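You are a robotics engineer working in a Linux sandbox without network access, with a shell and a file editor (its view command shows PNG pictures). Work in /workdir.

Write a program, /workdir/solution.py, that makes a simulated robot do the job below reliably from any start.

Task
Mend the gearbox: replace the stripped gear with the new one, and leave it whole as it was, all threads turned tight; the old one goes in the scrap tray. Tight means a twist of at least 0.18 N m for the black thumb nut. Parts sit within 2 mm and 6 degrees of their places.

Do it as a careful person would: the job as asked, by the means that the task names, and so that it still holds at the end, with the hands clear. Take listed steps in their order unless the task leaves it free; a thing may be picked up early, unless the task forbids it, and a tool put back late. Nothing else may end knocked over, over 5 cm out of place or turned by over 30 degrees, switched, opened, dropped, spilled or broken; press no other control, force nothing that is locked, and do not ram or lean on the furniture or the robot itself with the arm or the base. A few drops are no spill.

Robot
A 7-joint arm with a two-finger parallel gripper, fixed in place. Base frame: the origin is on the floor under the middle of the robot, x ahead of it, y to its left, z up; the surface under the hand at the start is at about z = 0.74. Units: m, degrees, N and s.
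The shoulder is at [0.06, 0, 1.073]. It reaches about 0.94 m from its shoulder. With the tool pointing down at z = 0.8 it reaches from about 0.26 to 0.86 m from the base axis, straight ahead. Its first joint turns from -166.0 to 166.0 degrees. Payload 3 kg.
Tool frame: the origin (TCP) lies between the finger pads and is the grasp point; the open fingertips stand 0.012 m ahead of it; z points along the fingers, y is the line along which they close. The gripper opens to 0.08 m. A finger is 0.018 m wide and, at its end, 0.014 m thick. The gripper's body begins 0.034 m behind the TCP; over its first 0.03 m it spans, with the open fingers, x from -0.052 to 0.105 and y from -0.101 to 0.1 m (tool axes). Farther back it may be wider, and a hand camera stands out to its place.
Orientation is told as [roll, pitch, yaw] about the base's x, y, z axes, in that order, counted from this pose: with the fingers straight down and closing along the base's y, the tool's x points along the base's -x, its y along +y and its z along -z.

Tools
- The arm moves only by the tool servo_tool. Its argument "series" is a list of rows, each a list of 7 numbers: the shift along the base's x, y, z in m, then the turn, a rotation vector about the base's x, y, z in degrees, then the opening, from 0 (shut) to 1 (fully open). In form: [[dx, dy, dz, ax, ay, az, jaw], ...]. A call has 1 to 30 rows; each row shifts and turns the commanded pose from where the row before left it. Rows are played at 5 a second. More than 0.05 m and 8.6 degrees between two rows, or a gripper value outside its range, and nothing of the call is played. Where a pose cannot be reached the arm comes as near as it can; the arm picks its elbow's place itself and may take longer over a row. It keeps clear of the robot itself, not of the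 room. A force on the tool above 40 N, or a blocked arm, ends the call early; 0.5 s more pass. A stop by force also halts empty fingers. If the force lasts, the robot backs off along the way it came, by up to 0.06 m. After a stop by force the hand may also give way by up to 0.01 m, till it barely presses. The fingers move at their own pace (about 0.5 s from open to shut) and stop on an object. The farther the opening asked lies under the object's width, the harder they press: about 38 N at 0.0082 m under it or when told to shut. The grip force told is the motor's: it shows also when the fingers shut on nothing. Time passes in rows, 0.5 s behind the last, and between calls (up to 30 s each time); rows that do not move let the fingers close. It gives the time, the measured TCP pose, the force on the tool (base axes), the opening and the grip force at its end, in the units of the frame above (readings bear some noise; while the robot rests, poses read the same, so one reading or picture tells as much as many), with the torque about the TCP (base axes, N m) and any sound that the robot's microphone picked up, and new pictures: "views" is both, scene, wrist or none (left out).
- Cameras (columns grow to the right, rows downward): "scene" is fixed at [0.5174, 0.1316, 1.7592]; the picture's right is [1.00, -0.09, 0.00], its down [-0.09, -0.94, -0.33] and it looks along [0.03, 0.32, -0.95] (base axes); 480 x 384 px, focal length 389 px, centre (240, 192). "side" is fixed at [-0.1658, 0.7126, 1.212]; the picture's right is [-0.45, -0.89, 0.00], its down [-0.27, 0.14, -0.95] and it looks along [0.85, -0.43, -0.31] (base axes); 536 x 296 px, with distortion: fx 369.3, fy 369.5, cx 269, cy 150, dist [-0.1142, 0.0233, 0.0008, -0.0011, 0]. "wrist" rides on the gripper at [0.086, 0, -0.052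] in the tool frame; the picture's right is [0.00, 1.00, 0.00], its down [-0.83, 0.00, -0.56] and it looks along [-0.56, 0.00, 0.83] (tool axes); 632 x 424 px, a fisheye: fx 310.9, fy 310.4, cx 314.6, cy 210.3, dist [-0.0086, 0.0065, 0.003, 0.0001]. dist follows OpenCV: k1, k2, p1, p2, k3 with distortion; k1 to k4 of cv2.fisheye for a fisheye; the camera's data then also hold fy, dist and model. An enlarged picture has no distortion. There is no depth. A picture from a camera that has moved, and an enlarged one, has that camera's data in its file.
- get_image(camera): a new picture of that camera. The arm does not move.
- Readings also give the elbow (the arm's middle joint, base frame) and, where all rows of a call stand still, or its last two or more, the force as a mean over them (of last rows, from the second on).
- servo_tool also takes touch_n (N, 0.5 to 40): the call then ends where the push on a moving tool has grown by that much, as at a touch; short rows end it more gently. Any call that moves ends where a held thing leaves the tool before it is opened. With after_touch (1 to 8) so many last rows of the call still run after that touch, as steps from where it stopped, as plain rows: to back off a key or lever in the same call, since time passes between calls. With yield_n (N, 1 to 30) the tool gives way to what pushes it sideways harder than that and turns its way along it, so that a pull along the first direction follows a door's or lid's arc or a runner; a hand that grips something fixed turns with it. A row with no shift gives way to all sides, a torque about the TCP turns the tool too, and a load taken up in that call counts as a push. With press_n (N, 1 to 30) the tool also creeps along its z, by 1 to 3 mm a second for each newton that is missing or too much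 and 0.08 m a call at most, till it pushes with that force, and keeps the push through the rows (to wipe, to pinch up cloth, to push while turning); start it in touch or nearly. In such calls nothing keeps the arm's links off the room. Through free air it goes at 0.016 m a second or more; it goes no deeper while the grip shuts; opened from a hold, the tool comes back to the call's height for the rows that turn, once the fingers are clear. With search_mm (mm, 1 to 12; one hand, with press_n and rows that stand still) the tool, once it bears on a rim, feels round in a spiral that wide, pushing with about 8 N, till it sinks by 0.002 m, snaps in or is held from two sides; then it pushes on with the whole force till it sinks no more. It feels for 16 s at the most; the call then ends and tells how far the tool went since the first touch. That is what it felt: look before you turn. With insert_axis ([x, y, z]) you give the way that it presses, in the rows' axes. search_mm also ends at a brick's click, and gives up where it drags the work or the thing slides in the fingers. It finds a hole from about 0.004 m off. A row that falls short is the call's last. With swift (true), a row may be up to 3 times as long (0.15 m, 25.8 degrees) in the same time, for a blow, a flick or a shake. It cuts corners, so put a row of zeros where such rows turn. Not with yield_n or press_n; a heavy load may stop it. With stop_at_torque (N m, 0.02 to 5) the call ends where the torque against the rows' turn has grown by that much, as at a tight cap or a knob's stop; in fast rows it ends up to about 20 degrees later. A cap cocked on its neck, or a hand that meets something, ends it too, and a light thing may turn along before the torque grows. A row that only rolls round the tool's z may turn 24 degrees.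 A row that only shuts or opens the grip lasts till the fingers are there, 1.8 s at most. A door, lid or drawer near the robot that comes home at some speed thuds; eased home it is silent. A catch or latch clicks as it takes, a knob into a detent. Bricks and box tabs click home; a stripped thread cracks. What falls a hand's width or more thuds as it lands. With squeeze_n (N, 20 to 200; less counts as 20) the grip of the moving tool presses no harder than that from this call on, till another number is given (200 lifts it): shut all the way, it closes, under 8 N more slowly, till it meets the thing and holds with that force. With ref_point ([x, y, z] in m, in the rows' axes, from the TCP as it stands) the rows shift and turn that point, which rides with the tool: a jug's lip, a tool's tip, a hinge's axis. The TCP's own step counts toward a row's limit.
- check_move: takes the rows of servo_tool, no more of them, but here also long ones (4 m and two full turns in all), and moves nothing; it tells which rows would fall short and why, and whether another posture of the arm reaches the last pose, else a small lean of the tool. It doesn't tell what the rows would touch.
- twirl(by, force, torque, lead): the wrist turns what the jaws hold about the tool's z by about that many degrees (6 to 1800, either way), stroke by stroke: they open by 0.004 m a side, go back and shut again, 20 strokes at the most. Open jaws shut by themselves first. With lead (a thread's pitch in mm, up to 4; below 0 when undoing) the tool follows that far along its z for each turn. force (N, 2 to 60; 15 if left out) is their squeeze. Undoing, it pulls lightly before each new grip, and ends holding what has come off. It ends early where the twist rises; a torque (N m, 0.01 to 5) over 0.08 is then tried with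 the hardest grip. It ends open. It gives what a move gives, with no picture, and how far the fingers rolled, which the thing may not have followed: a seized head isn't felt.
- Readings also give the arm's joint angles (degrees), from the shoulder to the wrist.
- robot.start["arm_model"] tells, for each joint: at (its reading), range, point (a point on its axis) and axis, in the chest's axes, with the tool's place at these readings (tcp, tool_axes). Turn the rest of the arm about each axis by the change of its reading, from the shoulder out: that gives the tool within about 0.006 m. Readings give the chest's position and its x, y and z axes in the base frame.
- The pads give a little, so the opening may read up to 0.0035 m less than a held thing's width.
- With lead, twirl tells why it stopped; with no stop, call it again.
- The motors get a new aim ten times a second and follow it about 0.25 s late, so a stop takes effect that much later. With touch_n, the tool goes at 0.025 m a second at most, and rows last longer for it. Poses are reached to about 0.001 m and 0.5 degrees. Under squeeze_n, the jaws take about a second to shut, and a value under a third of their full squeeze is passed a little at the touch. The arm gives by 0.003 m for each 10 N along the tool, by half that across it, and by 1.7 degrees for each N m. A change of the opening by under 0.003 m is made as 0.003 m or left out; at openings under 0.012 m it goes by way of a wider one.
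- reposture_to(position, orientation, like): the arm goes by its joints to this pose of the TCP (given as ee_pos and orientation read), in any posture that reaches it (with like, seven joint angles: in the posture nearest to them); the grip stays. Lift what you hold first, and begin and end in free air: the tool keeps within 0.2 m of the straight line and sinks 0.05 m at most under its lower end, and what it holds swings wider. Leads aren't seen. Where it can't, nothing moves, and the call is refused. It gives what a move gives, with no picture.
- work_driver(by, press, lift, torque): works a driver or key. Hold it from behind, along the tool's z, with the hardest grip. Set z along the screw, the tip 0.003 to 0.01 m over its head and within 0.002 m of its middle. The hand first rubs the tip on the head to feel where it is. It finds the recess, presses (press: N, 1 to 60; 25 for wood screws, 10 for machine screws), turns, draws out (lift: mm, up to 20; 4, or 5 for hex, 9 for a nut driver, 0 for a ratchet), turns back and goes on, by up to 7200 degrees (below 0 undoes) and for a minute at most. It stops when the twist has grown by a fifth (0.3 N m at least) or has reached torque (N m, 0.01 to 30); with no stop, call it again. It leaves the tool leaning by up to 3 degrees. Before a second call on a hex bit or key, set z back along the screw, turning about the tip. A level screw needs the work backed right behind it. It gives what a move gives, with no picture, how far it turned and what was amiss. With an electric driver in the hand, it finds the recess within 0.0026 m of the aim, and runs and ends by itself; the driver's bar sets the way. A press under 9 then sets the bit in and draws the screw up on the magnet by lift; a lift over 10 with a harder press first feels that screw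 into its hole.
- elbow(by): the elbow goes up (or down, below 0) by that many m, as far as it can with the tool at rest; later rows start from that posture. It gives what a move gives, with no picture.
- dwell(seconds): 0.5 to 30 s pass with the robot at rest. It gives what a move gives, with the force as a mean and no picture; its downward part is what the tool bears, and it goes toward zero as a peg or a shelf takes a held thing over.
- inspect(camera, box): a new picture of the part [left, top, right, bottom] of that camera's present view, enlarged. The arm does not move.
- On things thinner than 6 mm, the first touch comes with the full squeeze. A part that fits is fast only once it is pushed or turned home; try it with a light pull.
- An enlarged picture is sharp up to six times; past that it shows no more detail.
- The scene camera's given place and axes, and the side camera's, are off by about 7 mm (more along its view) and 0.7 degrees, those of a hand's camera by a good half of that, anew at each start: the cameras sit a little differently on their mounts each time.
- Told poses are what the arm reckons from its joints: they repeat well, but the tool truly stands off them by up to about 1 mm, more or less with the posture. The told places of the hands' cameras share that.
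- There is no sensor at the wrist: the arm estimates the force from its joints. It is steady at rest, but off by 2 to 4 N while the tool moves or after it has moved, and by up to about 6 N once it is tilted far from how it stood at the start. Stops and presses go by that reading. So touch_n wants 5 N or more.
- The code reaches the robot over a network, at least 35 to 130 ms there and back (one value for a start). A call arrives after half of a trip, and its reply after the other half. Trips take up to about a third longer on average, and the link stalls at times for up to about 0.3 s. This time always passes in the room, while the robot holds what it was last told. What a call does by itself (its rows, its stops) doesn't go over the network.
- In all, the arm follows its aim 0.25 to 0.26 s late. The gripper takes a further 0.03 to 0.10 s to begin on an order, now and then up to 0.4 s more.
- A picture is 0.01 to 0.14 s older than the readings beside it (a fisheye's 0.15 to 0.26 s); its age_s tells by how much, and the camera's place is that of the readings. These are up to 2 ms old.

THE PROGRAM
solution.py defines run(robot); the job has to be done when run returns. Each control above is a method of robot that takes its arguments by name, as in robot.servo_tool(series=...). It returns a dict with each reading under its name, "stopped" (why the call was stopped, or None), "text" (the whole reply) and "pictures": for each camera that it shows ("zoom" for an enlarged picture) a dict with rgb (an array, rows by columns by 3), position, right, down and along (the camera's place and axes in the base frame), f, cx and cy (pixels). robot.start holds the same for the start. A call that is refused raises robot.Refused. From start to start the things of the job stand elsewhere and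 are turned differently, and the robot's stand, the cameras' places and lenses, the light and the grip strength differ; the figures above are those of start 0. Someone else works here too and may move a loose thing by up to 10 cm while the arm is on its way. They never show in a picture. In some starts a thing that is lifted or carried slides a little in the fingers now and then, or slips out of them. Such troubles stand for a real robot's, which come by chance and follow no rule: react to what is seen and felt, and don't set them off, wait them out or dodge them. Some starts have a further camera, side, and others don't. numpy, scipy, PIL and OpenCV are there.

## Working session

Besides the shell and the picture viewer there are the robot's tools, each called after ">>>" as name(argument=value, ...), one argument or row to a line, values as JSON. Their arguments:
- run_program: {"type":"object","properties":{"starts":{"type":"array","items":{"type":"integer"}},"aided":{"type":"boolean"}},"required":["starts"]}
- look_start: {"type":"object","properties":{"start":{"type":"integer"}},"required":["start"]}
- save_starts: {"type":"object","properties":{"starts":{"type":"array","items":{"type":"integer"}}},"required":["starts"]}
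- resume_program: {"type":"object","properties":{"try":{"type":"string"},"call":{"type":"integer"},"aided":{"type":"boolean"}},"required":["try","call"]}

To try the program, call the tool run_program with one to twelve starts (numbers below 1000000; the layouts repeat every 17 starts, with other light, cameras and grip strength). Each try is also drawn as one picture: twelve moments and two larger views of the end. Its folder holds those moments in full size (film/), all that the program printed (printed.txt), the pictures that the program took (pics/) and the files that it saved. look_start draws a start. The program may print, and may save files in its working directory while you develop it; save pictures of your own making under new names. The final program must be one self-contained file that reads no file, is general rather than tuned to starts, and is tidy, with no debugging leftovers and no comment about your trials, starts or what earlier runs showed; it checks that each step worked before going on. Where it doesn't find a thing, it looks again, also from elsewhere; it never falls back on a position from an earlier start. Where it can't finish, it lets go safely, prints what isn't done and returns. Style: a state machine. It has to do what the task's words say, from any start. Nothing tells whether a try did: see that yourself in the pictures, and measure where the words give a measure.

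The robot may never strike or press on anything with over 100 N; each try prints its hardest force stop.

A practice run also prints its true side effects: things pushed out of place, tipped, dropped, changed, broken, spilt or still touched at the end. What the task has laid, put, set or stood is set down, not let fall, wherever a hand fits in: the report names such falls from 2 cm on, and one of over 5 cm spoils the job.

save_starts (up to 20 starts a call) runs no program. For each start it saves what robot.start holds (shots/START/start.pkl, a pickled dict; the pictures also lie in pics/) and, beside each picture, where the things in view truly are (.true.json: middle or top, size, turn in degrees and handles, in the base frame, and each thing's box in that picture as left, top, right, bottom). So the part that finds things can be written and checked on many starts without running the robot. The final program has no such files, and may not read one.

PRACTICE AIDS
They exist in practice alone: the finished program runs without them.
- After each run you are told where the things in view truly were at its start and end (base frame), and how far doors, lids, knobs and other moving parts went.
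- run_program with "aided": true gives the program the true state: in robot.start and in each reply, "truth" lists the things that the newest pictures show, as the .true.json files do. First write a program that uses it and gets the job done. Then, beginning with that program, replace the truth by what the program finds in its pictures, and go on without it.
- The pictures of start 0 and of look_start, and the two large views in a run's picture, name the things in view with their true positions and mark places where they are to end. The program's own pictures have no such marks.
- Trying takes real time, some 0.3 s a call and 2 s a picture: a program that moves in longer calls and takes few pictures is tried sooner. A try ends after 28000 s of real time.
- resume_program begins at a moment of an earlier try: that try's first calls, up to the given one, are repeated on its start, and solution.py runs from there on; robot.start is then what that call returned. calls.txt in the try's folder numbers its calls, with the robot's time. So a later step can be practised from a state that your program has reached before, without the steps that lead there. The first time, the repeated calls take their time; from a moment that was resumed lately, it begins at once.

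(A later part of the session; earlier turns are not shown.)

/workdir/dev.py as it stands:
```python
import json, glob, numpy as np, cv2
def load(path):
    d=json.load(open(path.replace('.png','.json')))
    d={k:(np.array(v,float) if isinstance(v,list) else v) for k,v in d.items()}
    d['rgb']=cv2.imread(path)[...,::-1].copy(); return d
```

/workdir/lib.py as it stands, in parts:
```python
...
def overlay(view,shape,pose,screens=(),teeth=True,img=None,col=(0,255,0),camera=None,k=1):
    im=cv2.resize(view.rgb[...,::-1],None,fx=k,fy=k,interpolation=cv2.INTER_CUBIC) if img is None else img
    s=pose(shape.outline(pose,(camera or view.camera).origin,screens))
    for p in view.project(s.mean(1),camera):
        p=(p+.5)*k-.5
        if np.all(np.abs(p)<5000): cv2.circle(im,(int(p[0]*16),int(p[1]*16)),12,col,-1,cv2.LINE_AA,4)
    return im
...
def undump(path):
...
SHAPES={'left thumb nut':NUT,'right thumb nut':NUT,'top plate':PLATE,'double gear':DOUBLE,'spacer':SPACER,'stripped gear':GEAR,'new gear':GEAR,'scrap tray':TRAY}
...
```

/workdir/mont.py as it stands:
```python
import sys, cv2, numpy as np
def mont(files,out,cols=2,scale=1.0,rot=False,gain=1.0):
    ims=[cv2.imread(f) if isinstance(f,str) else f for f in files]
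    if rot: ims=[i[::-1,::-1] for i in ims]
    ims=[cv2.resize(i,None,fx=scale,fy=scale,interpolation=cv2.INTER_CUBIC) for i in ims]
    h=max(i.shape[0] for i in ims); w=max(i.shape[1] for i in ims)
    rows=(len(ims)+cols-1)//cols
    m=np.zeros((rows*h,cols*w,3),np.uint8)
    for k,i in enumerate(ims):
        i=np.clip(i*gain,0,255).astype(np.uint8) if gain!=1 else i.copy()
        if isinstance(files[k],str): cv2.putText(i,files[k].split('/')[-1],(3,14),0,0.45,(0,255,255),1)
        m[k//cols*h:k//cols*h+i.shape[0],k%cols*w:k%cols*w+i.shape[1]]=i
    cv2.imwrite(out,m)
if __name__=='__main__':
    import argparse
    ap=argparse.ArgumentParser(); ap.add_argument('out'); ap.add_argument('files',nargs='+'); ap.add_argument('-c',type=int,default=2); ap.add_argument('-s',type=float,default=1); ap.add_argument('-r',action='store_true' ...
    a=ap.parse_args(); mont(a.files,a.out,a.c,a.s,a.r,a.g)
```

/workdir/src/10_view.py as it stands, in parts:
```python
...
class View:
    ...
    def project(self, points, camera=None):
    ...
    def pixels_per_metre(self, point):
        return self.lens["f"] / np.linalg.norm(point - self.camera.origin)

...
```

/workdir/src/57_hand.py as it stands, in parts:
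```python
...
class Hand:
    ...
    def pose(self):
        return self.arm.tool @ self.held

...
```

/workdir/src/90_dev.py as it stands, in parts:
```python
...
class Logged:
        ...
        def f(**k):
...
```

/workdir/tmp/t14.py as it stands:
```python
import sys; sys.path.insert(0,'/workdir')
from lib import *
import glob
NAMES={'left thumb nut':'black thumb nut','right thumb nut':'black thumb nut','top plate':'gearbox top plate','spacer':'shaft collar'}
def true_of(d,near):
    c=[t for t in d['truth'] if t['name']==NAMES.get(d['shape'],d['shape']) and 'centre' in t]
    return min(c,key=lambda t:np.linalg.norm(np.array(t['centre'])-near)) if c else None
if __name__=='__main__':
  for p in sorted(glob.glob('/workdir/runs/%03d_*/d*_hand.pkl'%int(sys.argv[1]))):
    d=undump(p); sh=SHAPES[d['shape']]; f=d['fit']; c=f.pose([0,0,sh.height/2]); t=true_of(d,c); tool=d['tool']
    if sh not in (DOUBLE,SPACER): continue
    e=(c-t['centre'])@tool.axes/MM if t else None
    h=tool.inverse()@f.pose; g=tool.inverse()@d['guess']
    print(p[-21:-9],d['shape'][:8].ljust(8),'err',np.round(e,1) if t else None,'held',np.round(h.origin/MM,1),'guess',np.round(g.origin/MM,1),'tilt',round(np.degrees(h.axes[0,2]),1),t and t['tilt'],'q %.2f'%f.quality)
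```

```bash
cd /workdir; cat src/40_bench.py src/50_arm.py
```

```text
# ---------------------------------------------------------------------------------- the bench from above

BENCH_HEIGHT = 0.74
WALL_HEIGHT = 1.0
PLATE_SEAT = 0.050                      # the plate's underside over the bench


def tints_of(colours):
    """Redness, yellowness and brightness."""
    red, green, blue = np.moveaxis(np.log(np.asarray(colours, np.float32) + 8.0), -1, 0)
    return np.dstack([red - green, green - blue, green])


def red_bars(view, shoulder):
    """Level poses of what may be the gearbox's red plate in a wide picture, with their misfits."""
    cell, height = 0.003, BENCH_HEIGHT + PLATE_SEAT + 0.008
    axis = steps(0.95, cell)
    points = (grid(NORTH, axis, EAST, axis) + [*shoulder[:2], height]).reshape(len(axis), len(axis), 3)
    pixels = view.project(points)
    seen = view.shows(pixels) & (view.camera.local(points)[..., 2] > 0.1)
    if seen.sum() < 100:
        return []
    redness = tints_of(sample(view.rgb, pixels))[..., 0]
    redness -= np.median(redness[seen])
    bars = []
    for level in (0.45, 0.65, 0.85):
        labels, count = ndimage.label(ndimage.binary_closing(seen & (redness > level)))
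        for k in np.flatnonzero(np.bincount(labels.ravel(), minlength=count + 1)[1:] > 150):
            spots = points[labels == k + 1][:, :2]
            middle, sides, angle = cv2.minAreaRect(spots.astype(np.float32))
            misfit = abs(max(sides) - 0.135) / 0.035 + abs(min(sides) - 0.036) / 0.02
            if misfit < 1.8:
                yaw = angle + (0.0 if sides[0] > sides[1] else 90.0)
                bars.append((misfit, Pose.level([*middle, height - 0.008], yaw)))
    return bars


class Chart:
    """The bench round the gearbox from above: redness, yellowness and brightness against bare wood."""

    CELL = 0.002
    AXIS = steps(0.44, CELL)

    def __init__(self, frame):
        self.frame = frame
        size = len(self.AXIS)
        self.points = frame(grid(NORTH, self.AXIS, EAST, self.AXIS)).reshape(size, size, 3)
        self.tints = np.zeros((size, size, 3), np.float32)
        self.seen = np.zeros((size, size), bool)
        self.eyes = self.points + 9.0 * UP
        self.wood = np.zeros(3)

    def add(self, view):
        """Enters a wrist picture."""
        pixels, rays = view.project(self.points), view.camera.local(self.points)
        shown = view.shows(pixels) & (unit(rays)[..., 2] > 0.45) & (rays[..., 1] < 0.2 * rays[..., 2])
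        tints = tints_of(cv2.GaussianBlur(sample(cv2.GaussianBlur(view.rgb, (0, 0), 0.8), pixels), (0, 0), 0.7))
        x, y, _ = np.moveaxis(self.points - view.camera.origin, -1, 0)
        self.wood = np.median(tints[shown & (np.hypot(x, y) < 0.35)], 0)
        tints -= self.wood
        terms = np.dstack([np.ones_like(x), x, y, x * x, x * y, y * y])
        for slack in (1.0, 0.7, 0.6):
            bare = shown & np.all(np.abs(tints) < slack * np.array([0.08, 0.1, 0.4]), -1)
            tints -= terms @ np.linalg.lstsq(terms[bare][::5], tints[bare][::5], rcond=None)[0]
        nearer = shown & (np.linalg.norm(rays, axis=-1) < np.linalg.norm(self.points - self.eyes, axis=-1))
        self.tints[nearer], self.eyes[nearer] = tints[nearer], view.camera.origin
        self.seen |= nearer

    def mask(self, view, colour):
        """Where another picture of the same camera shows a colour."""
        tints = tints_of(cv2.GaussianBlur(view.rgb, (0, 0), 2.0)) - self.wood
        return colour(*np.moveaxis(tints, -1, 0)).astype(np.float32)

    def raised(self, height):
        """For each cell, the point at this height over the bench that the camera saw in its place."""
        rays = self.eyes - self.points
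        return self.points + rays * (height / rays[..., 2:])

    def covered(self, pose, body, margin):
        """The cells that a body hides."""
        hidden = np.zeros_like(self.seen)
        for height in np.linspace(body.low, body.high, 3) * MM + pose.origin[2] - self.frame.origin[2]:
            hidden |= body.gap(pose.local(self.raised(height)) / MM) < margin / MM
        return hidden

    def patches(self, colour, height, ignored):
        """Patches of a colour as (level pose on the bench, length, width), taking them to be this high."""
        mask = ndimage.binary_closing(colour(*np.moveaxis(self.tints, -1, 0)) & self.seen & ~ignored)
        labels, count = ndimage.label(ndimage.binary_opening(ndimage.binary_fill_holes(mask), iterations=2))
        raised, found = self.raised(height), []
        for k in range(1, count + 1):
            middle, sides, angle = cv2.minAreaRect(raised[labels == k][:, :2].astype(np.float32))
            yaw = angle + (0.0 if sides[0] > sides[1] else 90.0)
            found.append((Pose.level([*middle, self.frame.origin[2]], yaw), max(sides), min(sides)))
        return found

    def clutter(self, known):
        """Heights for all that is neither bare bench nor among the known cells.

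        Small things count as low. Wide and pale things shut off all behind them: near the gearbox
        that is its leaflet, which leans back; far to either side it is a wall.
        """
        red, yellow, bright = np.moveaxis(ndimage.median_filter(self.tints, (3, 3, 1)), -1, 0)
        pale = ndimage.binary_opening((yellow < -0.1) & (bright > -0.6) & ~known, iterations=2)
        odd = (np.abs(red) > 0.1) | (np.abs(yellow) > 0.13) | (bright < -0.7)
        odd = ndimage.binary_opening(odd & ~known, np.ones((2, 2))) | pale
        labels, _ = ndimage.label(ndimage.binary_closing(odd, iterations=2))
        wide = np.flatnonzero(np.bincount(labels[pale], minlength=1) * self.CELL ** 2 > 0.004)
        tall = self.shadow(np.isin(labels, wide[wide > 0]) & pale)
        slopes = np.minimum(0.005 + 2.0 * self.CELL * ndimage.distance_transform_edt(tall), 0.28)
        heights = np.where(np.abs(self.AXIS) > 0.34, WALL_HEIGHT, slopes) * tall
        return np.maximum(heights, 0.045 * (odd & ~tall)).astype(np.float32)

    def shadow(self, cells):
        """These cells and all that lie behind them, as seen from the middle."""
        middle = len(self.AXIS) // 2
        nearer = [np.round(middle + scale * self.AXIS / self.CELL).astype(int) for scale in np.linspace(0.2, 1.0, 100)]
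        return np.any([cells[np.ix_(index, index)] for index in nearer], 0)


class Terrain:
    """How high things stand on the bench, for keeping the hand clear of them."""

    MARGINS = (0.002, 0.008, 0.016)

    def __init__(self, chart, clutter, bodies):
        self.frame = chart.frame
        self.heights = clutter.copy()
        for pose, body in bodies:
            top = pose.origin[2] + body.high * MM - self.frame.origin[2]
            inside = body.gap(pose.local(chart.points) / MM) < 0
            self.heights[inside] = np.maximum(self.heights[inside], top)
        self.room = ndimage.distance_transform_edt(chart.seen & (self.heights == 0)) * Chart.CELL
        self.widened = [cv2.dilate(self.heights, cv2.getStructuringElement(
            cv2.MORPH_ELLIPSE, (2 * round(margin / Chart.CELL) + 1,) * 2)) for margin in self.MARGINS]

    def cells(self, points):
        local = self.frame.local(points)
        index = np.clip(np.round((local[..., :2] - Chart.AXIS[0]) / Chart.CELL), 0, len(Chart.AXIS) - 1).astype(int)
        return (index[..., 1], index[..., 0]), local[..., 2]

    def crowding(self, points):
        """A cost that grows as points come near things, and steeply as they run into them or the bench."""
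        cells, height = self.cells(points)
        depths = [np.max((tops[cells] + margin - height) * (tops[cells] > 0))
                  for tops, margin in zip(self.widened, self.MARGINS)]
        depths[0] = max(depths[0], 1.0 * MM - height.min())
        return float(np.clip(depths, 0, [1.0, 0.01, 0.01]) @ [4000.0, 600.0, 150.0])

    def tops_near(self, points):
        return self.widened[-1][self.cells(points)[0]]

    def lift_needed(self, points, least):
        """How much higher points have to be to pass over things, and at `least` so high over the bench."""
        tops = self.tops_near(points)
        floor = np.maximum(np.where(tops < WALL_HEIGHT, tops, 0.0) + 0.008, least)
        return float(np.max(floor + self.frame.origin[2] - points[:, 2]))

    def near_wall(self, points):
        return self.tops_near(points).max() >= WALL_HEIGHT

    def room_at(self, points):
        return self.room[self.cells(points)[0]]



# ---------------------------------------------------------------------------------- the arm

DOWN = np.diag([-1.0, 1.0, -1.0])       # the tool's axes with the fingers straight down
FULL_OPENING = 0.08
FINGERTIP = 0.012
WRIST_REACH = 0.705                     # shoulder to wrist, with the elbow still a little bent
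ROLL_MIDDLE, ROLL_SWING = -50.0, 135.0  # the used part of the last joint's range
READY_JOINTS = (-10.0, 0.0, 135.0, 0.0, 55.0, ROLL_MIDDLE)      # from the second on: elbow up, tool down


class Trouble(Exception):
    """A step did not work out as it should."""


class Shortfall(Trouble):
    """The arm could not get to a pose from the posture it was in."""


def tool_pose(position, yaw, lean=0.0):
    """The tool turned by `yaw`, its fingers leaning by `lean` towards the camera's side."""
    return Pose(position, turn([0, 0, yaw]) @ turn([0, lean, 0]) @ DOWN)


def tool_yaw(pose):
    return bearing(pose.axes[:, 1]) - 90.0


def block(xs, ys, z):
    """Points spread over a level rectangle."""
    spans = [np.linspace(low, high, int(np.ceil((high - low) / 0.008)) + 1) for low, high in (xs, ys)]
    return grid(EAST, spans[0], NORTH, spans[1]) + z * UP


# The sides of the hand that face the work, in the tool's frame.
FINGER = np.concatenate([block((-0.009, 0.009), (0.0, 0.014), z) for z in (FINGERTIP, 0.0)]
                        + [block((-0.01, 0.01), (0.014, 0.027), -0.012)])
HAND_BODY = np.concatenate([
    block((-0.022, 0.022), (-0.103, 0.103), -0.034), block((-0.03, 0.03), (-0.103, 0.103), -0.1),
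    block((0.07, 0.108), (-0.015, 0.015), -0.044), block((0.02, 0.07), (-0.008, 0.008), -0.06),
    block((-0.053, -0.028), (-0.035, 0.035), -0.04), block((-0.065, 0.065), (-0.08, 0.08), -0.115)[::3]])
WRIST_UNDERSIDE = block((-0.06, 0.06), (-0.06, 0.06), -0.06)[::3]


def finger_points(opening):
    finger = FINGER + opening / 2 * NORTH
    return np.concatenate([finger, finger * [1, -1, 1]])


def quantised(values, step=1e-4):
    """Rows rounded as the robot rounds them, without losing any of their sum."""
    totals = np.round(np.cumsum(values, 0) / step) * step
    return np.diff(totals, axis=0, prepend=0.0)


class Arm:
    """Moves the tool, keeps track of where it was told to be, and takes the pictures."""

    def __init__(self, robot):
        self.robot = robot
        self.reading = robot.start
        self.model = robot.start["arm_model"]
        self.chest = Pose(robot.start["chest position"], np.transpose(robot.start["chest axes"]))
        self.shoulder = self.chest(self.model["point"][0])
        self.aim = self.tool
        self.jaw = min(FULL_OPENING, self.opening)
        self.wrist_view = View(robot.start["pictures"]["wrist"])
        self.camera_seat = self.tool.inverse() @ self.wrist_view.told
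        self.mount = np.zeros(6)

    # readings and geometry

    @property
    def tool(self):
        axes = Rotation.from_euler("xyz", self.reading["orientation"], degrees=True).as_matrix()
        return Pose(self.reading["ee_pos"], axes @ DOWN)

    @property
    def opening(self):
        return self.reading["opening"]

    @property
    def force(self):
        return np.array(self.reading.get("mean force") or self.reading["wrist_force"], float)

    @property
    def roll(self):
        return self.roll_at(self.aim, self.reading["joint angles"][6])

    def azimuth(self, position):
        return bearing(np.subtract(position, self.shoulder))

    def distance(self, points):
        return np.linalg.norm((points - self.shoulder)[..., :2], axis=-1)

    def roll_at(self, pose, near=ROLL_MIDDLE):
        """About where the last joint stands with the tool at this pose."""
        return near + wrap(self.azimuth(pose.origin) - tool_yaw(pose) - near)

    def yaws_at(self, point):
        return self.azimuth(point) - ROLL_MIDDLE - steps(ROLL_SWING - 15.0, 15.0)

    def wrist_at(self, pose):
        fingers = pose.axes[:, 2]
        flange = pose.origin - 0.207 * fingers - self.shoulder
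        return self.shoulder + flange - 0.088 * unit(flange - (flange @ fingers) * fingers)

    def overreach(self, pose):
        return max(0.0, float(np.linalg.norm(self.wrist_at(pose) - self.shoulder)) - WRIST_REACH)

    def underside(self, pose, opening):
        """Points on the fingers, the hand and the wrist; the last two are kept further from things."""
        return np.concatenate([pose(finger_points(opening)), pose(HAND_BODY) - 0.008 * UP,
                               self.wrist_at(pose) + WRIST_UNDERSIDE])

    def tool_for(self, joints):
        pose = Pose(self.model["tcp"], np.transpose(self.model["tool_axes"]))
        for k in reversed(range(7)):
            point = np.array(self.model["point"][k])
            axes = turn(unit(np.array(self.model["axis"][k])) * (joints[k] - self.model["at"][k]))
            pose = Pose(point - axes @ point, axes) @ pose
        return self.chest @ pose

    # moving

    def call(self, name, **arguments):
        self.reading = getattr(self.robot, name)(**arguments)
        return self.reading

    def play(self, rows, **options):
        """Plays rows of shift, turn and opening in metres; tells why they were stopped, if they were."""
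        rows = np.array(rows, float)
        rows[:, :3] = quantised(rows[:, :3])
        for first in range(0, len(rows), 30):
            part = rows[first:first + 30]
            series = np.column_stack([part[:, :6], np.clip(part[:, 6] / FULL_OPENING, 0, 1)])
            reply = self.call("servo_tool", series=series.tolist(), views="none", **options)
            self.jaw = part[-1, 6]
            if reply["stopped"]:
                self.aim = self.tool
                return reply["stopped"].split(";")[0]
            if "out of reach" in reply["text"]:
                self.aim = self.tool
                raise Shortfall("the arm fell short of its aim")
            for row in part:
                self.aim = Pose(self.aim.origin + row[:3], turn(row[3:6]) @ self.aim.axes)
        return None

    def play_freely(self, rows, **options):
        stopped = self.play(rows, **options)
        if stopped:
            raise Trouble(f"the arm was {stopped}")

    def still(self, count=1, jaw=None):
        return [[0, 0, 0, 0, 0, 0, self.jaw if jaw is None else jaw]] * count

    def line_to(self, goal, count):
        """Poses from the aim to the goal, the last joint turning inside its range."""
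        start = self.aim
        spin = wrap(self.azimuth(goal.origin) - self.azimuth(start.origin)) - (self.roll_at(goal) - self.roll)
        spun = Pose(axes=turn([0, 0, spin]) @ start.axes)
        rest = spun.axes.T @ spun.twist_to(goal)
        count = max(count, int(np.ceil((abs(spin) + np.linalg.norm(rest)) / 8.0)), 1)
        return [Pose(start.origin + part * (goal.origin - start.origin),
                     turn([0, 0, part * spin]) @ start.axes @ turn(part * rest))
                for part in np.arange(1, count + 1) / count]

    def follow(self, poses, rest=0, jaw=None):
        jaw = self.jaw if jaw is None else jaw
        rows = [[*(pose.origin - last.origin), *last.twist_to(pose), jaw] for last, pose in zip([self.aim] + poses, poses)]
        self.play_freely(rows + self.still(rest, jaw))

    def move(self, goal, step=0.03, rest=0, jaw=None):
        """A straight move through free air."""
        self.follow(self.line_to(goal, int(np.ceil(np.linalg.norm(goal.origin - self.aim.origin) / step))), rest, jaw)

    def rise(self, height, step=0.01, rest=0, jaw=None):
        count = max(1, int(np.ceil(abs(height) / step)))
        self.follow([self.aim.shifted(height * k / count * UP) for k in range(1, count + 1)], rest, jaw)

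    def settle(self, goal, tolerance=0.5 * MM):
        """Takes out what the tool still lacks of a pose that it was sent to."""
        for _ in range(2):
            lack, twist = goal.origin - self.tool.origin, self.tool.twist_to(goal)
            if np.hypot(*lack[:2]) < tolerance and np.linalg.norm(twist) < 0.8:
                break
            if np.linalg.norm(lack) > 0.02 or np.linalg.norm(twist) > 8.0:
                self.aim = self.tool
                raise Trouble("the tool did not get where it was sent")
            self.play_freely([[*0.8 * lack, *0.6 * twist, self.jaw]] + self.still())

    def feel_down(self, depth, beyond=0.0, push=6.0):
        """Sinks by `depth`, and creeps on by at most `beyond`; tells whether something was touched on the way."""
        brisk, rows = max(0.0, depth - 3.0 * MM), []
        for length, step in [(brisk, 2.5 * MM), (max(1.0 * MM, depth + beyond - brisk), 1.0 * MM)]:
            count = int(np.ceil(length / step))
            rows += [[0, 0, -length / max(count, 1), 0, 0, 0, self.jaw]] * count
        return bool(self.play(rows, touch_n=push))

    def open(self, width):
        self.play(self.still(1, width))

    def shut(self, squeeze):
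        if self.play(self.still(1, 0.0), squeeze_n=squeeze):
            self.play(self.still(1, 0.0))

    def roll_rows(self, angle, rise=0.0):
        """Rows that turn the tool about its own axis, anticlockwise as seen from above."""
        count = max(1, int(np.ceil(abs(angle) / 23.9)))
        upward = -self.aim.axes[:, 2]
        return [[*upward * rise / count, *upward * angle / count, self.jaw]] * count

    def regrip(self, width, angle):
        """Opens, turns back and shuts again."""
        turning = [row[:6] + [width] for row in self.roll_rows(angle)]
        self.play_freely(self.still(1, width) + turning + self.still(1, width) + self.still(1, 0.0))

    def lift_elbow(self):
        """The elbow wanders sideways as the wrist turns; this brings it back on top."""
        side = heading(self.azimuth(self.tool.origin) + 90.0)
        if abs((self.reading["elbow"] - self.shoulder) @ side) > 0.04:
            self.call("elbow", by=0.15)

    def reposture(self, joints):
        """Goes to a posture by the joints; tells whether there was a way."""
        pose = self.tool_for(joints)
        angles = Rotation.from_matrix(pose.axes @ DOWN).as_euler("xyz", degrees=True)
        try:
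            self.call("reposture_to", position=pose.origin.tolist(), orientation=angles.tolist(), like=list(joints))
        except self.robot.Refused:
            return False
        self.aim = self.tool
        return True

    def take_posture(self, azimuth):
        """Goes to the ready posture, high over the bench; an arm that lies round its stand's mast stretches up first."""
        if self.aim.origin[2] < BENCH_HEIGHT + 0.22:
            with suppress(Shortfall):
                self.rise(BENCH_HEIGHT + 0.24 - self.aim.origin[2], step=0.03)
        first, second, third, _, fifth, _, last = self.reading["joint angles"]
        detour = [(first, second, third, 85.0, fifth, 40.0, last), (first, -20.0, third, 35.0, fifth, 0.0, last),
                  (azimuth, -20.0, 0.0, 35.0, 0.0, 0.0, ROLL_MIDDLE), (azimuth, -15.0, 0.0, 85.0, 0.0, 30.0, ROLL_MIDDLE)]
        while not self.reposture((azimuth, *READY_JOINTS)):
            if not detour:
                raise Trouble("the arm finds no way into its working posture")
            self.reposture(detour.pop(0))

    # looking

    def finger_screens(self):
        offset = self.opening / MM / 2
        return [(self.tool, Prism(1.0, low, high, y=side * (offset + out + 7), stretch=(8.5, 6.0)))
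                for side in (-1, 1) for low, high, out in [(-7.0, 12.5, 0), (-34.0, -7.0, 9)]]

    def view(self, name, picture):
        return View(picture, self.mount if name == "wrist" else np.zeros(6))

    def picture(self, name):
        return self.view(name, self.robot.get_image(camera=name)["pictures"][name])

    def enlarged(self, name, view, camera, point, radius):
        """The surroundings of a point, enlarged from the camera that took `view` and now stands at `camera`."""
        size = np.array(view.rgb.shape[1::-1])
        half = view.lens["f"] * np.arctan2(radius, np.linalg.norm(point - camera.origin))
        half = int(np.clip(half, size[0] / 12 + 1, size[1] / 2))
        u, v = (int(c) for c in np.clip(view.project(point, camera), half, size - half))
        reply = self.robot.inspect(camera=name, box=[u - half, v - half, u + half, v + half])
        return self.view(name, reply["pictures"]["zoom"])

    def close_up(self, point, radius):
        return self.enlarged("wrist", self.wrist_view, (self.tool @ self.camera_seat).moved(self.mount), point, radius)
```

```bash
cd /workdir; cat ev.sh; cat runs/023_start0/printed.txt | cut -c1-220 | head -60; grep -n "STATE\|SETBACK\|found\|plan\|PICK\|DROP" runs/023_start0/log.txt | cut -c1-170 | awk 'NR>25' | head -120
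```

```text
#!/bin/sh
# ev.sh run start pattern before after
grep -n -B${4:-3} -A${5:-3} -E "$3" runs/$1_start$2/log.txt | cut -c1-${W:-230}
Setback in park: the arm was stopped in row 1: the held thing left the tool (injected)
Setback in pick_up: the fingers met something over the right thumb nut
Setback in pick_up: the fingers met something over the right thumb nut
Setback in pick_up: the fingers met something over the right thumb nut
Setback in pick_up: the fingers met something over the right thumb nut
Setback in pick_up: the fingers met something over the right thumb nut
Setback in pick_up: the fingers met something over the right thumb nut
Setback in pick_up: the fingers met something over the right thumb nut
Setback in park: the arm was stopped in row 13: the held thing left the tool
Setback in scrap: the arm was stopped in row 1: the held thing left the tool (injected)
Setback in scrap: the arm was stopped in row 6: the held thing left the tool
Setback in fit: the arm was stopped in row 1: the held thing left the tool (injected)
Setback in fit: the arm was stopped in row 10: the held thing left the tool
Setback in fetch: the arm was stopped in row 1: the held thing left the tool (injected)
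The gearbox is mended: the new gear is in, both nuts are tight, the old gear is in the tray.
201:   # plan [-0.0288  0.0222 -0.0093] roll -3.024 lean 27.0 span 0.025 over 0.0 crowd 100.991 cost 124.261
205:   # SETBACK the fingers met something over the right thumb nut
206:   # STATE recover right thumb nut
210:   # STATE resume right thumb nut
211:   # STATE choose right thumb nut
212:   # STATE search right thumb nut
283:   # found right thumb nut lying astray
284:   # STATE choose right thumb nut
285:   # STATE pick_up right thumb nut
286:   # plan [ 0.1363  0.0056 -0.0361] roll 40.305 lean 3.0 span 0.025 over 0.0 crowd 7.5 cost 86.544
291:   # SETBACK the fingers met something over the right thumb nut
292:   # STATE recover right thumb nut
296:   # STATE resume right thumb nut
297:   # STATE choose right thumb nut
298:   # STATE search right thumb nut
369:   # found right thumb nut lying astray
370:   # STATE choose right thumb nut
371:   # STATE pick_up right thumb nut
372:   # plan [ 0.1432  0.0048 -0.0363] roll 24.808 lean 15.0 span 0.025 over 0.0 crowd 12.452 cost 85.59
377:   # SETBACK the fingers met something over the right thumb nut
378:   # STATE recover right thumb nut
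382:   # STATE resume right thumb nut
383:   # STATE choose right thumb nut
384:   # STATE search right thumb nut
455:   # found right thumb nut lying astray
456:   # STATE choose right thumb nut
458:   # STATE pick_up right thumb nut
459:   # plan [ 0.1415  0.0088 -0.0359] roll -154.981 lean 3.0 span 0.025 over 0.0 crowd 7.5 cost 86.398
464:   # SETBACK the fingers met something over the right thumb nut
465:   # STATE recover right thumb nut
469:   # STATE resume right thumb nut
470:   # STATE choose right thumb nut
472:   # STATE search right thumb nut
543:   # found right thumb nut lying astray
544:   # STATE choose right thumb nut
545:   # STATE pick_up right thumb nut
546:   # plan [ 0.1444  0.0141 -0.0354] roll 9.929 lean 3.0 span 0.025 over 0.0 crowd 7.5 cost 87.037
551:   # SETBACK the fingers met something over the right thumb nut
552:   # STATE recover right thumb nut
556:   # STATE resume right thumb nut
557:   # STATE choose right thumb nut
558:   # STATE search right thumb nut
621:   # found right thumb nut lying astray
622:   # STATE choose right thumb nut
624:   # STATE pick_up right thumb nut
625:   # plan [-0.0302  0.0253 -0.0137] roll -182.112 lean 15.0 span 0.025 over 0.0 crowd 111.766 cost 152.309
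629:   # SETBACK the fingers met something over the right thumb nut
630:   # STATE recover right thumb nut
634:   # STATE resume right thumb nut
635:   # STATE choose right thumb nut
636:   # STATE search right thumb nut
707:   # found right thumb nut lying astray
708:   # STATE choose right thumb nut
710:   # STATE pick_up right thumb nut
711:   # plan [ 0.1455  0.0039 -0.036 ] roll -50.36 lean 3.0 span 0.025 over 0.0 crowd 7.5 cost 87.29
716:   # SETBACK the fingers met something over the right thumb nut
717:   # STATE recover right thumb nut
721:   # STATE resume right thumb nut
722:   # STATE choose right thumb nut
723:   # STATE search right thumb nut
794:   # found right thumb nut lying astray
795:   # STATE choose right thumb nut
796:   # STATE pick_up right thumb nut
797:   # plan [ 0.1454  0.0008 -0.0376] roll -65.418 lean 15.0 span 0.025 over 0.0 crowd 17.648 cost 94.336
802:   # PICK right thumb nut
804:   # STATE choose right thumb nut
805:   # STATE park right thumb nut
806:   # plan [ 0.1782 -0.0905 -0.0252] roll -124.873 lean 45.0 span 0.025 over 0.0 crowd 1.5 cost 111.0
810:   # DROP
813:   # STATE choose right thumb nut
815:   # STATE search right thumb nut
830:   # found right thumb nut lying astray
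831:   # STATE choose right thumb nut
833:   # STATE pick_up right thumb nut
834:   # plan [ 0.1946 -0.0873 -0.0358] roll -170.019 lean 9.0 span 0.025 over 0.0 crowd 0.042 cost 72.502
839:   # PICK right thumb nut
841:   # STATE choose right thumb nut
842:   # STATE park right thumb nut
843:   # plan [ 0.176  -0.0939 -0.0302] roll -154.806 lean 45.0 span 0.025 over 0.0 crowd 1.5 cost 114.875
847:   # DROP
850:   # STATE choose right thumb nut
852:   # STATE search right thumb nut
867:   # found right thumb nut lying astray
868:   # STATE choose right thumb nut
869:   # STATE pick_up right thumb nut
870:   # plan [ 0.1866 -0.0832 -0.0356] roll -140.074 lean 9.0 span 0.025 over 0.0 crowd 0.0 cost 72.387
876:   # PICK right thumb nut
878:   # STATE choose right thumb nut
879:   # STATE park right thumb nut
880:   # plan [ 0.1757 -0.0941 -0.0293] roll -154.795 lean 45.0 span 0.025 over 0.0 crowd 1.5 cost 114.653
884:   # DROP
887:   # STATE choose right thumb nut
889:   # STATE search right thumb nut
904:   # found right thumb nut lying astray
905:   # STATE choose right thumb nut
907:   # STATE pick_up right thumb nut
908:   # plan [ 0.1884 -0.0778 -0.0353] roll -155.078 lean 15.0 span 0.025 over 0.0 crowd 0.938 cost 72.556
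913:   # PICK right thumb nut
915:   # STATE choose right thumb nut
916:   # STATE park right thumb nut
917:   # plan [ 0.1769 -0.093  -0.0301] roll -154.851 lean 45.0 span 0.025 over 0.0 crowd 1.5 cost 111.248
921:   # DROP
924:   # STATE choose right thumb nut
926:   # STATE search right thumb nut
941:   # found right thumb nut lying astray
942:   # STATE choose right thumb nut
944:   # STATE pick_up right thumb nut
945:   # plan [ 0.1961 -0.0832 -0.0352] roll -110.175 lean 15.0 span 0.025 over 0.0 crowd 0.399 cost 71.755
950:   # PICK right thumb nut
952:   # STATE choose right thumb nut
953:   # STATE park right thumb nut
954:   # plan [ 0.1762 -0.0937 -0.031 ] roll -154.817 lean 45.0 span 0.025 over 0.0 crowd 1.817 cost 111.544
958:   # DROP
961:   # STATE choose right thumb nut
963:   # STATE search right thumb nut
978:   # found right thumb nut lying astray
979:   # STATE choose right thumb nut
981:   # STATE pick_up right thumb nut
982:   # plan [ 0.192  -0.0762 -0.0352] roll -155.081 lean 15.0 span 0.025 over 0.0 crowd 0.652 cost 70.909
987:   # PICK right thumb nut
```

```bash
cd /workdir; grep -n "SETBACK\|found\|plan\|PICK\|examine r\|in tray\|look scrap" runs/023_start0/log.txt | awk -F: '$1>980' | cut -c1-190 | head -90; cat tmp/t33.py; cat show.py
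```

```text
982:   # plan [ 0.192  -0.0762 -0.0352] roll -155.081 lean 15.0 span 0.025 over 0.0 crowd 0.652 cost 70.909
987:   # PICK right thumb nut
991:   # plan [ 0.1762 -0.0936 -0.0304] roll -154.819 lean 45.0 span 0.025 over 0.0 crowd 1.5 cost 109.436
1013:   # examine right thumb nut [ 0.1905 -0.0761 -0.05  ] [ 0.1912 -0.0775 -0.0426] tilt 178.304 0.79
1015:   # found right thumb nut lying astray
1019:   # plan [ 0.1923 -0.0796 -0.0354] roll -50.145 lean 15.0 span 0.025 over 0.0 crowd 1.274 cost 71.848
1024:   # PICK right thumb nut
1028:   # plan [ 0.1761 -0.0938 -0.0298] roll -154.813 lean 45.0 span 0.025 over 0.0 crowd 1.5 cost 109.784
1050:   # examine right thumb nut [ 0.1944 -0.0771 -0.05  ] [ 0.1939 -0.0788 -0.0426] tilt 179.054 0.824
1052:   # found right thumb nut lying astray
1056:   # plan [ 0.1962 -0.0795 -0.0354] roll -95.186 lean 15.0 span 0.025 over 0.0 crowd 1.408 cost 72.381
1061:   # PICK right thumb nut
1065:   # plan [ 0.1765 -0.0933 -0.0297] roll -154.833 lean 45.0 span 0.025 over 0.0 crowd 1.5 cost 110.419
1087:   # examine right thumb nut [ 0.1925 -0.0829 -0.05  ] [ 0.1924 -0.0845 -0.0427] tilt 179.433 0.822
1089:   # found right thumb nut lying astray
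1093:   # plan [ 0.1944 -0.0857 -0.0355] roll -80.185 lean 15.0 span 0.025 over 0.0 crowd 1.621 cost 72.827
1098:   # PICK right thumb nut
1102:   # plan [ 0.1762 -0.0936 -0.0295] roll -154.818 lean 45.0 span 0.025 over 0.0 crowd 1.5 cost 110.665
1124:   # examine right thumb nut [ 0.1861 -0.0785 -0.05  ] [ 0.186  -0.0785 -0.0424] tilt 179.758 0.824
1126:   # found right thumb nut lying astray
1130:   # plan [ 0.1876 -0.0769 -0.0352] roll -155.078 lean 15.0 span 0.025 over 0.0 crowd 0.582 cost 72.029
1135:   # PICK right thumb nut
1139:   # plan [ 0.1766 -0.0933 -0.0298] roll -154.836 lean 45.0 span 0.025 over 0.0 crowd 1.5 cost 111.02
1161:   # examine right thumb nut [ 0.1905 -0.08   -0.05  ] [ 0.1911 -0.0808 -0.0426] tilt 179.802 0.815
1163:   # found right thumb nut lying astray
1167:   # plan [ 0.1928 -0.0792 -0.0355] roll -155.079 lean 15.0 span 0.025 over 0.0 crowd 1.488 cost 72.908
1172:   # PICK right thumb nut
1176:   # plan [ 0.1767 -0.0932 -0.0298] roll -154.843 lean 45.0 span 0.025 over 0.0 crowd 1.5 cost 110.985
1198:   # examine right thumb nut [ 0.1891 -0.0805 -0.05  ] [ 0.1876 -0.0815 -0.0425] tilt 178.874 0.808
1200:   # found right thumb nut lying astray
1204:   # plan [ 0.1892 -0.0832 -0.0353] roll -65.171 lean 15.0 span 0.025 over 0.0 crowd 1.049 cost 71.949
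1210:   # PICK right thumb nut
1214:   # plan [ 0.1763 -0.0936 -0.0298] roll -154.823 lean 45.0 span 0.025 over 0.0 crowd 1.5 cost 110.44
1236:   # examine right thumb nut [ 0.1915 -0.0741 -0.05  ] [ 0.1914 -0.0748 -0.0425] tilt 179.7 0.81
1238:   # found right thumb nut lying astray
1242:   # plan [ 0.1931 -0.0732 -0.0353] roll -155.078 lean 15.0 span 0.025 over 0.0 crowd 0.849 cost 72.271
1247:   # PICK right thumb nut
1251:   # plan [ 0.185  -0.0827 -0.0298] roll -139.709 lean 45.0 span 0.025 over 0.0 crowd 1.5 cost 110.941
1273:   # examine right thumb nut [ 0.1983 -0.0683 -0.05  ] [ 0.1988 -0.0695 -0.043 ] tilt 178.377 0.765
1275:   # found right thumb nut lying astray
1279:   # plan [ 0.1998 -0.0685 -0.0356] roll -155.044 lean 9.0 span 0.025 over 0.0 crowd 0.225 cost 73.32
1284:   # PICK right thumb nut
1288:   # plan [ 0.1854 -0.0825 -0.0302] roll -139.73 lean 45.0 span 0.025 over 0.0 crowd 1.5 cost 115.673
1310:   # examine right thumb nut [ 0.1978 -0.0736 -0.05  ] [ 0.1976 -0.0744 -0.0431] tilt 179.489 0.777
1312:   # found right thumb nut lying astray
1316:   # plan [ 0.1986 -0.0734 -0.0357] roll -155.047 lean 9.0 span 0.025 over 0.0 crowd 0.041 cost 73.109
1321:   # PICK right thumb nut
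1325:   # plan [ 0.185  -0.0827 -0.0306] roll -139.708 lean 45.0 span 0.025 over 0.0 crowd 1.572 cost 115.37
1327:   # SETBACK the arm was stopped in row 13: the held thing left the tool
1349:   # examine right thumb nut [ 0.2532 -0.0751 -0.05  ] [ 0.2496 -0.0753 -0.0364] tilt 90.194 0.857
1351:   # found right thumb nut lying astray
1355:   # plan [ 0.2477 -0.0771 -0.0336] roll 21.912 lean 21.0 span 0.025 over 0.0 crowd 0.0 cost 8.929
1361:   # PICK right thumb nut
1365:   # plan [ 0.1885 -0.0804 -0.034 ] roll -124.897 lean 39.0 span 0.025 over 0.0 crowd 1.5 cost 41.363
1388:   # examine right thumb nut [ 0.1822 -0.0795 -0.05  ] [ 0.1799 -0.0805 -0.0428] tilt 0.626 0.907
1390:   # found right thumb nut on the bench
1401:   # PICK top plate
1405:   # plan [-0.0001 -0.14   -0.0361] roll -96.819 lean 0.0 span 0.034 over 0.0 crowd 1.5 cost 1.58
1422:   # PICK double gear
1426:   # plan [ 0.1402 -0.15   -0.0218] roll -110.014 lean 0.0 span 0.015 over 0.0 crowd 0.0 cost 0.081
1442:   # PICK spacer
1446:   # plan [ 0.0893 -0.2    -0.0364] roll -109.938 lean 0.0 span 0.013 over 0.0 crowd 0.0 cost 0.01
1462:   # PICK stripped gear
1466:   # plan [ 0.1875  0.0735 -0.0139] roll -20.147 lean 30.0 span 0.015 over 0.0 crowd 0.0 cost 9.262
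1468:   # SETBACK the arm was stopped in row 1: the held thing left the tool (injected)
1563:   # found stripped gear lying astray
1567:   # plan [ 0.1069  0.0708 -0.023 ] roll -5.022 lean 27.0 span 0.05 over 0.0 crowd 54.683 cost 108.868
1573:   # PICK stripped gear
1577:   # plan [ 0.2639 -0.1359 -0.0221] roll -139.094 lean 45.0 span 0.05 over 0.0 crowd 0.248 cost 76.82
1601:   # found stripped gear lying astray
1605:   # plan [ 0.237  -0.1472 -0.0269] roll -35.014 lean 3.0 span 0.016 over 0.0 crowd 0.0 cost 9.247
1610:   # PICK stripped gear
1614:   # plan [ 0.2397 -0.22   -0.0267] roll -124.978 lean 0.0 span 0.015 over 0.0 crowd 0.0 cost 1.137
1638:   # found stripped gear on the bench
1642:   # plan [ 0.2406 -0.219  -0.028 ] roll -125.0 lean 0.0 span 0.015 over 0.0 crowd 0.0 cost 0.013
1647:   # plan [ 0.2404 -0.2191 -0.028 ] roll -125.0 lean 0.0 span 0.015 over 0.0 crowd 0.0 cost 0.013
1653:   # PICK stripped gear
1657:   # plan [ 0.258  -0.0609 -0.0238] roll -170.007 lean 0.0 span 0.015 over 0.0 crowd 0.863 cost 1.026
1659:   # SETBACK the arm was stopped in row 6: the held thing left the tool
1683:   # found stripped gear on the bench
1687:   # plan [ 0.247  -0.1722 -0.028 ] roll -80.0 lean 0.0 span 0.015 over 0.0 crowd 0.0 cost 0.117
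1692:   # plan [ 0.2469 -0.1723 -0.028 ] roll -80.0 lean 0.0 span 0.015 over 0.0 crowd 0.0 cost 0.117
1697:   # PICK stripped gear
1701:   # plan [ 0.2574 -0.0618 -0.0238] roll -139.977 lean 0.0 span 0.015 over 0.0 crowd 0.87 cost 0.943
1704:   # look scrap tray [-2.319  3.263  0.   ] [0.78   0.2585 0.7397] 0.806
1706:   # plan [ 0.2534 -0.061  -0.0238] roll -124.97 lean 0.0 span 0.015 over 0.0 crowd 0.87 cost 0.899
1716:   # look scrap tray [ 0.3862 -0.2484  0.    ] [0.7804 0.2582 0.7397] 0.829
1721:   # in tray in the tray [-0.0026  0.0034  0.004 ]
1724:   # plan [ 0.0705  0.0998 -0.0252] roll -169.958 lean 27.0 span 0.015 over 0.002 crowd 4.286 cost 18.012
1729:   # plan [ 0.0706  0.1026 -0.0251] roll -169.954 lean 30.0 span 0.015 over 0.0 crowd 6.28 cost 15.491
import sys,time; sys.path.insert(0,'/workdir'); sys.path.insert(0,'/workdir/tmp')
from t14 import *
from multiprocessing import Pool
def one(p):
    d=undump(p); site=Workplace(); site.set_gearbox(d['box']); parts={q.name:q for q in site.things}; part=parts[d['shape']]
    for q in site.things: q.place=LOST
    for n,pl,pose in d['others']: parts[n].place=pl; parts[n].pose=pose
    ch=Chart.__new__(Chart); ch.wood=d['wood']
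    masks=[ch.mask(v,part.colour) for v in d['views']]
    t0=time.time(); f=find_part(d['views'],masks,part,d['spot'],d['reach'],min(d['pile'],0.07),site.solids(part),site.screens(part)); dt=time.time()-t0
    c=f.pose(part.centre); t=true_of(d,d['spot'].origin) if d['truth'] else None
    there=t is not None and np.abs(np.array(t['centre'])-d['spot'].origin)[:2].max()<d['reach']+0.002
    err=np.linalg.norm(c-t['centre'])/MM if t else 999
    ok=f.quality>(0.6 if isinstance(part.shape,Gear) else 0.72)
    tag=('ok' if err<3 else 'WRONG') if ok else ('MISSED' if there else 'none')
    return tag,'%s %s %s q %.2f err %.1f tilt %d/%s at %s %.0fs'%(p.split('/')[-2],p[-16:-12],d['shape'][:10],f.quality,err,f.pose.tilt,t and t.get('tilt'),np.round(d['box'].local(c)/MM),dt),f.quality,isinstance(part.shape,Gear)
if __name__=='__main__':
    cv2.setNumThreads(1)
    ps=[p for a in sys.argv[1:] for p in sorted(glob.glob('/workdir/runs/%s_examine.pkl'%a))]
    with Pool(2) as P: R=P.map(one,ps,1)
    from collections import Counter; print(Counter(r[0] for r in R))
    for r in R:
        if r[0] in('WRONG','MISSED'): print(r[0],r[1])
    for g in (True,False):
        print('gear' if g else 'other','true q',sorted(round(r[2],2) for r in R if r[0]=='ok' and r[3]==g)[:8],'false q',sorted(round(r[2],2) for r in R if r[0]=='none' and r[3]==g)[-8:])
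    print(R[0][1])
import sys,glob
from lib import *
import argparse
ap=argparse.ArgumentParser(); ap.add_argument('items',nargs='+'); ap.add_argument('-c',type=int,default=3); ap.add_argument('-s',type=int,default=420); ap.add_argument('-n',action='store_true'); ap.add_argument('-g',type=float,default=1.5)
a=ap.parse_args()
paths=[]
for it in a.items:   # run:start:dump,dump
    r,s,ds=it.split(':')
    for d in ds.split(','): paths+=glob.glob('/workdir/runs/%03d_start%s/d%03d_*.pkl'%(int(r),s,int(d)))
show(paths,cols=a.c,size=a.s,over=not a.n,gain=a.g)
```

```bash
cd /workdir; sed -n '1462,1475p;1548,1582p' runs/023_start0/log.txt | cut -c1-200; cat lib.py | head -80
```

```text
   # PICK stripped gear
954 servo {'n': 8} 4583.7 [0.6593, 0.4579, 0.8245] [-0.3, 0.0, 134.8] F [0.6, -1.4, 2.1] Mz 0.28 w 0.0148 26.3 j 34 4 -95 e1.19 
   # STATE choose stripped gear
   # STATE scrap stripped gear
   # plan [ 0.1875  0.0735 -0.0139] roll -20.147 lean 30.0 span 0.015 over 0.0 crowd 0.0 cost 9.262
955 servo {'n': 13} 4591.2 [0.7903, 0.4105, 0.8642] [0.1, -24.1, 65.1] F [-0.94, -2.08, 0.53] Mz 0.16 w 0.0 0.1 j 25 3 -50 e1.16 stopped in row 1: the held thing left the tool (injected)
   # SETBACK the arm was stopped in row 1: the held thing left the tool (injected)
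   # STATE recover stripped gear
956 servo {'n': 3} 4592.4 [0.7903, 0.4105, 0.8642] [0.1, -24.1, 65.1] F [-0.94, -2.09, 0.53] Mz 0.16 w 0.0 0.1 j 25 3 -50 e1.16 
   # DROP
957 servo {'n': 1} 4593.5 [0.7903, 0.4105, 0.8642] [0.1, -24.1, 65.1] F [-0.95, -2.1, 0.53] Mz 0.15 w 0.03 0.0 j 25 3 -50 e1.16 
958 servo {'n': 3} 4594.7 [0.79, 0.4107, 0.893] [0.1, -24.0, 65.1] F [0.1, -1.6, 1.3] Mz 0.35 w 0.03 0.0 j 25 3 -49 e1.17 
   # STATE resume stripped gear
   # STATE choose stripped gear
1013 inspect {'camera': 'wrist', 'box': [182, 58, 450, 326]}
1014 servo {'n': 19} 4809.7 [0.6043, 0.5439, 0.8603] [-0.3, 0.1, 94.6] F [0.91, -1.32, 0.86] Mz 0.17 w 0.08 0.1 j 46 -2 -50 e1.19 
1015 inspect {'camera': 'wrist', 'box': [184, 58, 452, 326]}
1016 servo {'n': 19} 4815.1 [0.6042, 0.5441, 0.8602] [-0.3, 0.0, -145.3] F [0.43, -0.74, 0.69] Mz 0.34 w 0.08 0.0 j 34 17 -162 e1.18 
1017 inspect {'camera': 'wrist', 'box': [183, 58, 451, 326]}
   # examine stripped gear [-0.07   0.022 -0.05 ] [-0.0397  0.0172 -0.0025] tilt 108.891 0.0
   @ dump 120 examine
1018 servo {'n': 7} 4828.7 [0.5729, 0.513, 0.8604] [-0.3, 0.0, -145.4] F [-0.19, -1.13, 0.95] Mz 0.37 w 0.08 0.0 j 32 16 -162 e1.23 
1019 inspect {'camera': 'wrist', 'box': [184, 57, 452, 325]}
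1020 servo {'n': 19} 4834.2 [0.5732, 0.5129, 0.8609] [-0.4, -0.1, 94.7] F [0.14, -1.38, 1.82] Mz 0.21 w 0.08 0.2 j 48 -4 -51 e1.24 
1021 inspect {'camera': 'wrist', 'box': [184, 56, 452, 324]}
1022 servo {'n': 19} 4839.7 [0.5731, 0.5128, 0.8602] [-0.2, 0.0, -25.1] F [0.2, -0.72, 0.4] Mz 0.29 w 0.08 0.1 j 63 -24 58 e1.23 
1023 inspect {'camera': 'wrist', 'box': [183, 57, 451, 325]}
   # examine stripped gear [-0.07  -0.022 -0.05 ] [-0.0397 -0.0132 -0.0064] tilt 119.428 0.613
   @ dump 121 examine
   # found stripped gear lying astray
   # STATE choose stripped gear
1024 elbow {'by': 0.15} 4850.4 [0.5732, 0.513, 0.8604] [-0.2, 0.0, -25.0] F [-0.7, -0.1, -0.5] Mz 0.24 w 0.08 0.0 j 58 -17 62 e1.23 out of reach, approached as far as the arm can: row 1
   # STATE pick_up stripped gear
   # plan [ 0.1069  0.0708 -0.023 ] roll -5.022 lean 27.0 span 0.05 over 0.0 crowd 54.683 cost 108.868
1025 servo {'n': 16} 4856.4 [0.7645, 0.4543, 0.816] [-0.2, -26.8, 37.5] F [-0.37, -0.84, 0.2] Mz 0.25 w 0.064 0.0 j 32 0 -8 e1.14 
1026 servo {'n': 3} 4857.6 [0.7645, 0.4544, 0.8161] [-0.2, -26.8, 37.5] F [-0.68, -0.89, 0.02] Mz 0.26 w 0.064 0.1 j 32 0 -7 e1.14 
1027 servo {'n': 2} 4858.7 [0.7633, 0.4538, 0.8159] [0.1, -27.0, 37.7] F [0.1, -0.6, 1.0] Mz 0.27 w 0.064 0.0 j 32 1 -8 e1.15 
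1028 servo {'touch_n': 8.0, 'n': 23} 4863.9 [0.7637, 0.4539, 0.7676] [0.1, -27.0, 37.7] F [-1.1, 0.1, 2.0] Mz 0.36 w 0.064 0.1 j 31 1 -8 e1.11 
1029 servo {'squeeze_n': 32.0, 'n': 1} 4869.5 [0.7638, 0.4539, 0.7675] [-0.1, -27.0, 37.9] F [-1.1, 0.14, 1.96] Mz 0.37 w 0.0504 29.1 j 32 1 -8 e1.11 
   # PICK stripped gear
1030 servo {'n': 5} 4871.6 [0.7631, 0.454, 0.7953] [0.1, -26.9, 37.7] F [0.6, -1.2, -0.8] Mz 0.0 w 0.0504 29.2 j 31 1 -8 e1.13 
   # STATE choose stripped gear
   # STATE park stripped gear
   # plan [ 0.2639 -0.1359 -0.0221] roll -139.094 lean 45.0 span 0.05 over 0.0 crowd 0.248 cost 76.82
1031 servo {'n': 28} 4879.3 [0.7295, 0.1979, 0.8067] [-1.5, 44.9, 154.7] F [1.2, 1.18, 7.91] Mz 0.19 w 0.05 28.2 j 38 -24 -56 e1.24 
1032 servo {'touch_n': 6.0, 'n': 27} 4880.6 [0.73, 0.1965, 0.8054] [-1.0, 44.8, 154.7] F [0.9, -1.4, 0.6] Mz 0.25 w 0.05 28.2 j 38 -24 -57 e1.24 stopped in row 3: TOUCH
   # park gap 37.84 True
   # DROP
1033 servo {'n': 1} 4881.6 [0.7293, 0.1969, 0.8054] [-0.4, 45.0, 155.1] F [0.75, -1.45, -0.3] Mz 0.41 w 0.062 0.1 j 38 -24 -57 e1.24 
import glob as _g
for _f in sorted(_g.glob('/workdir/src/*.py')): exec(compile(open(_f).read(),_f,'exec'))
from dev import load
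def overlay(view,shape,pose,screens=(),teeth=True,img=None,col=(0,255,0),camera=None,k=1):
    im=cv2.resize(view.rgb[...,::-1],None,fx=k,fy=k,interpolation=cv2.INTER_CUBIC) if img is None else img
    s=pose(shape.outline(pose,(camera or view.camera).origin,screens))
    for p in view.project(s.mean(1),camera):
        p=(p+.5)*k-.5
        if np.all(np.abs(p)<5000): cv2.circle(im,(int(p[0]*16),int(p[1]*16)),12,col,-1,cv2.LINE_AA,4)
    return im
import pickle
def undump(path):
    d=pickle.load(open(path,'rb'))
    def un(x):
        if isinstance(x,tuple) and x and isinstance(x[0],str):
            if x[0]=='Pose': return Pose(x[1],x[2])
            if x[0]=='Prism': return Prism(*x[1:])
            if x[0]=='Fit': return Fit(un(x[1]),x[2])
            if x[0]=='View':
                v=View.__new__(View); v.lens=x[1]; v.rgb=cv2.imdecode(x[2],1); v.camera=v.told=un(x[3]); v.smoothed={}; return v
            if x[0]=='Chart':
                c=Chart(un(x[1])); c.tints=x[2].astype(np.float32); c.seen=x[3]; return c
        if isinstance(x,list): return [un(y) for y in x]
        return x
    return {k:un(v) for k,v in d.items()}
SHAPES={'left thumb nut':NUT,'right thumb nut':NUT,'top plate':PLATE,'double gear':DOUBLE,'spacer':SPACER,'stripped gear':GEAR,'new gear':GEAR,'scrap tray':TRAY}
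def show(paths,out='/workdir/tmp/m.png',cols=3,size=420,gain=1.5,over=True):
    from mont import mont
    ims=[]
    for p in paths:
        d=undump(p); v=d['view']; k=size/v.rgb.shape[0]
        im=np.clip(cv2.resize(v.rgb[...,::-1],None,fx=k,fy=k,interpolation=cv2.INTER_AREA)*gain,0,255).astype(np.uint8)
        if over: im=overlay(v,SHAPES[d['shape']],d['fit'].pose,d['screens'],img=im,k=k)
        im=im[::-1,::-1].copy()
        cv2.putText(im,'%s %.2f'%('/'.join(p.split('/')[-2:]).replace('.pkl',''),d['fit'].quality),(3,14),0,0.42,(0,255,255),1)
        ims.append(im)
    mont(ims,out,cols)
```

```bash
cd /workdir; grep -n -A1 "examine right thumb nut" runs/023_start0/log.txt | sed -n '/^1013/,/^1125/p' | grep dump | head -3; cat > tmp/t36.py <<'E'
import sys; sys.path.insert(0,'/workdir')
from lib import *
from mont import mont
import glob
ims=[]
for a in sys.argv[1:]:
    d=undump(glob.glob('/workdir/runs/%s_examine.pkl'%a)[0]); f=d['fit']; sh=SHAPES[d['shape']].smooth
    for v in d['views']:
        c=v.project(f.pose([0,0,sh.height/2])); r=int(0.022*v.pixels_per_metre(f.pose.origin)*(1 if 'nut' in d['shape'] else 2))
        k=3
        im=np.clip(cv2.resize(v.rgb[...,::-1],None,fx=k,fy=k,interpolation=cv2.INTER_CUBIC)*2.5,0,255).astype(np.uint8)
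        o=overlay(v,sh,f.pose,(),img=im.copy(),k=k)
        for x in (im,o):
            x=cv2.getRectSubPix(x,(2*r*k,2*r*k),(float(c[0]*k),float(c[1]*k))); ims.append(cv2.resize(x,(300,300))[::-1,::-1].copy())
mont(ims,'/workdir/tmp/m.png',6)
E

```

```text
1014-   @ dump 86 examine
1051-   @ dump 88 examine
1088-   @ dump 90 examine
```

```bash
cd /workdir; grep -n -A1 "examine right thumb nut" runs/023_start0/log.txt | sed -n '/^1349/,/^1390/p' | cut -c1-100; python3 tmp/t36.py 023_start0/d088 023_start0/d104 023_start0/d106
```

```text
1349:   # examine right thumb nut [ 0.2532 -0.0751 -0.05  ] [ 0.2496 -0.0753 -0.0364] tilt 90.194 0.
1350-   @ dump 104 examine
--
1388:   # examine right thumb nut [ 0.1822 -0.0795 -0.05  ] [ 0.1799 -0.0805 -0.0428] tilt 0.626 0.9
1389-   @ dump 106 examine
```

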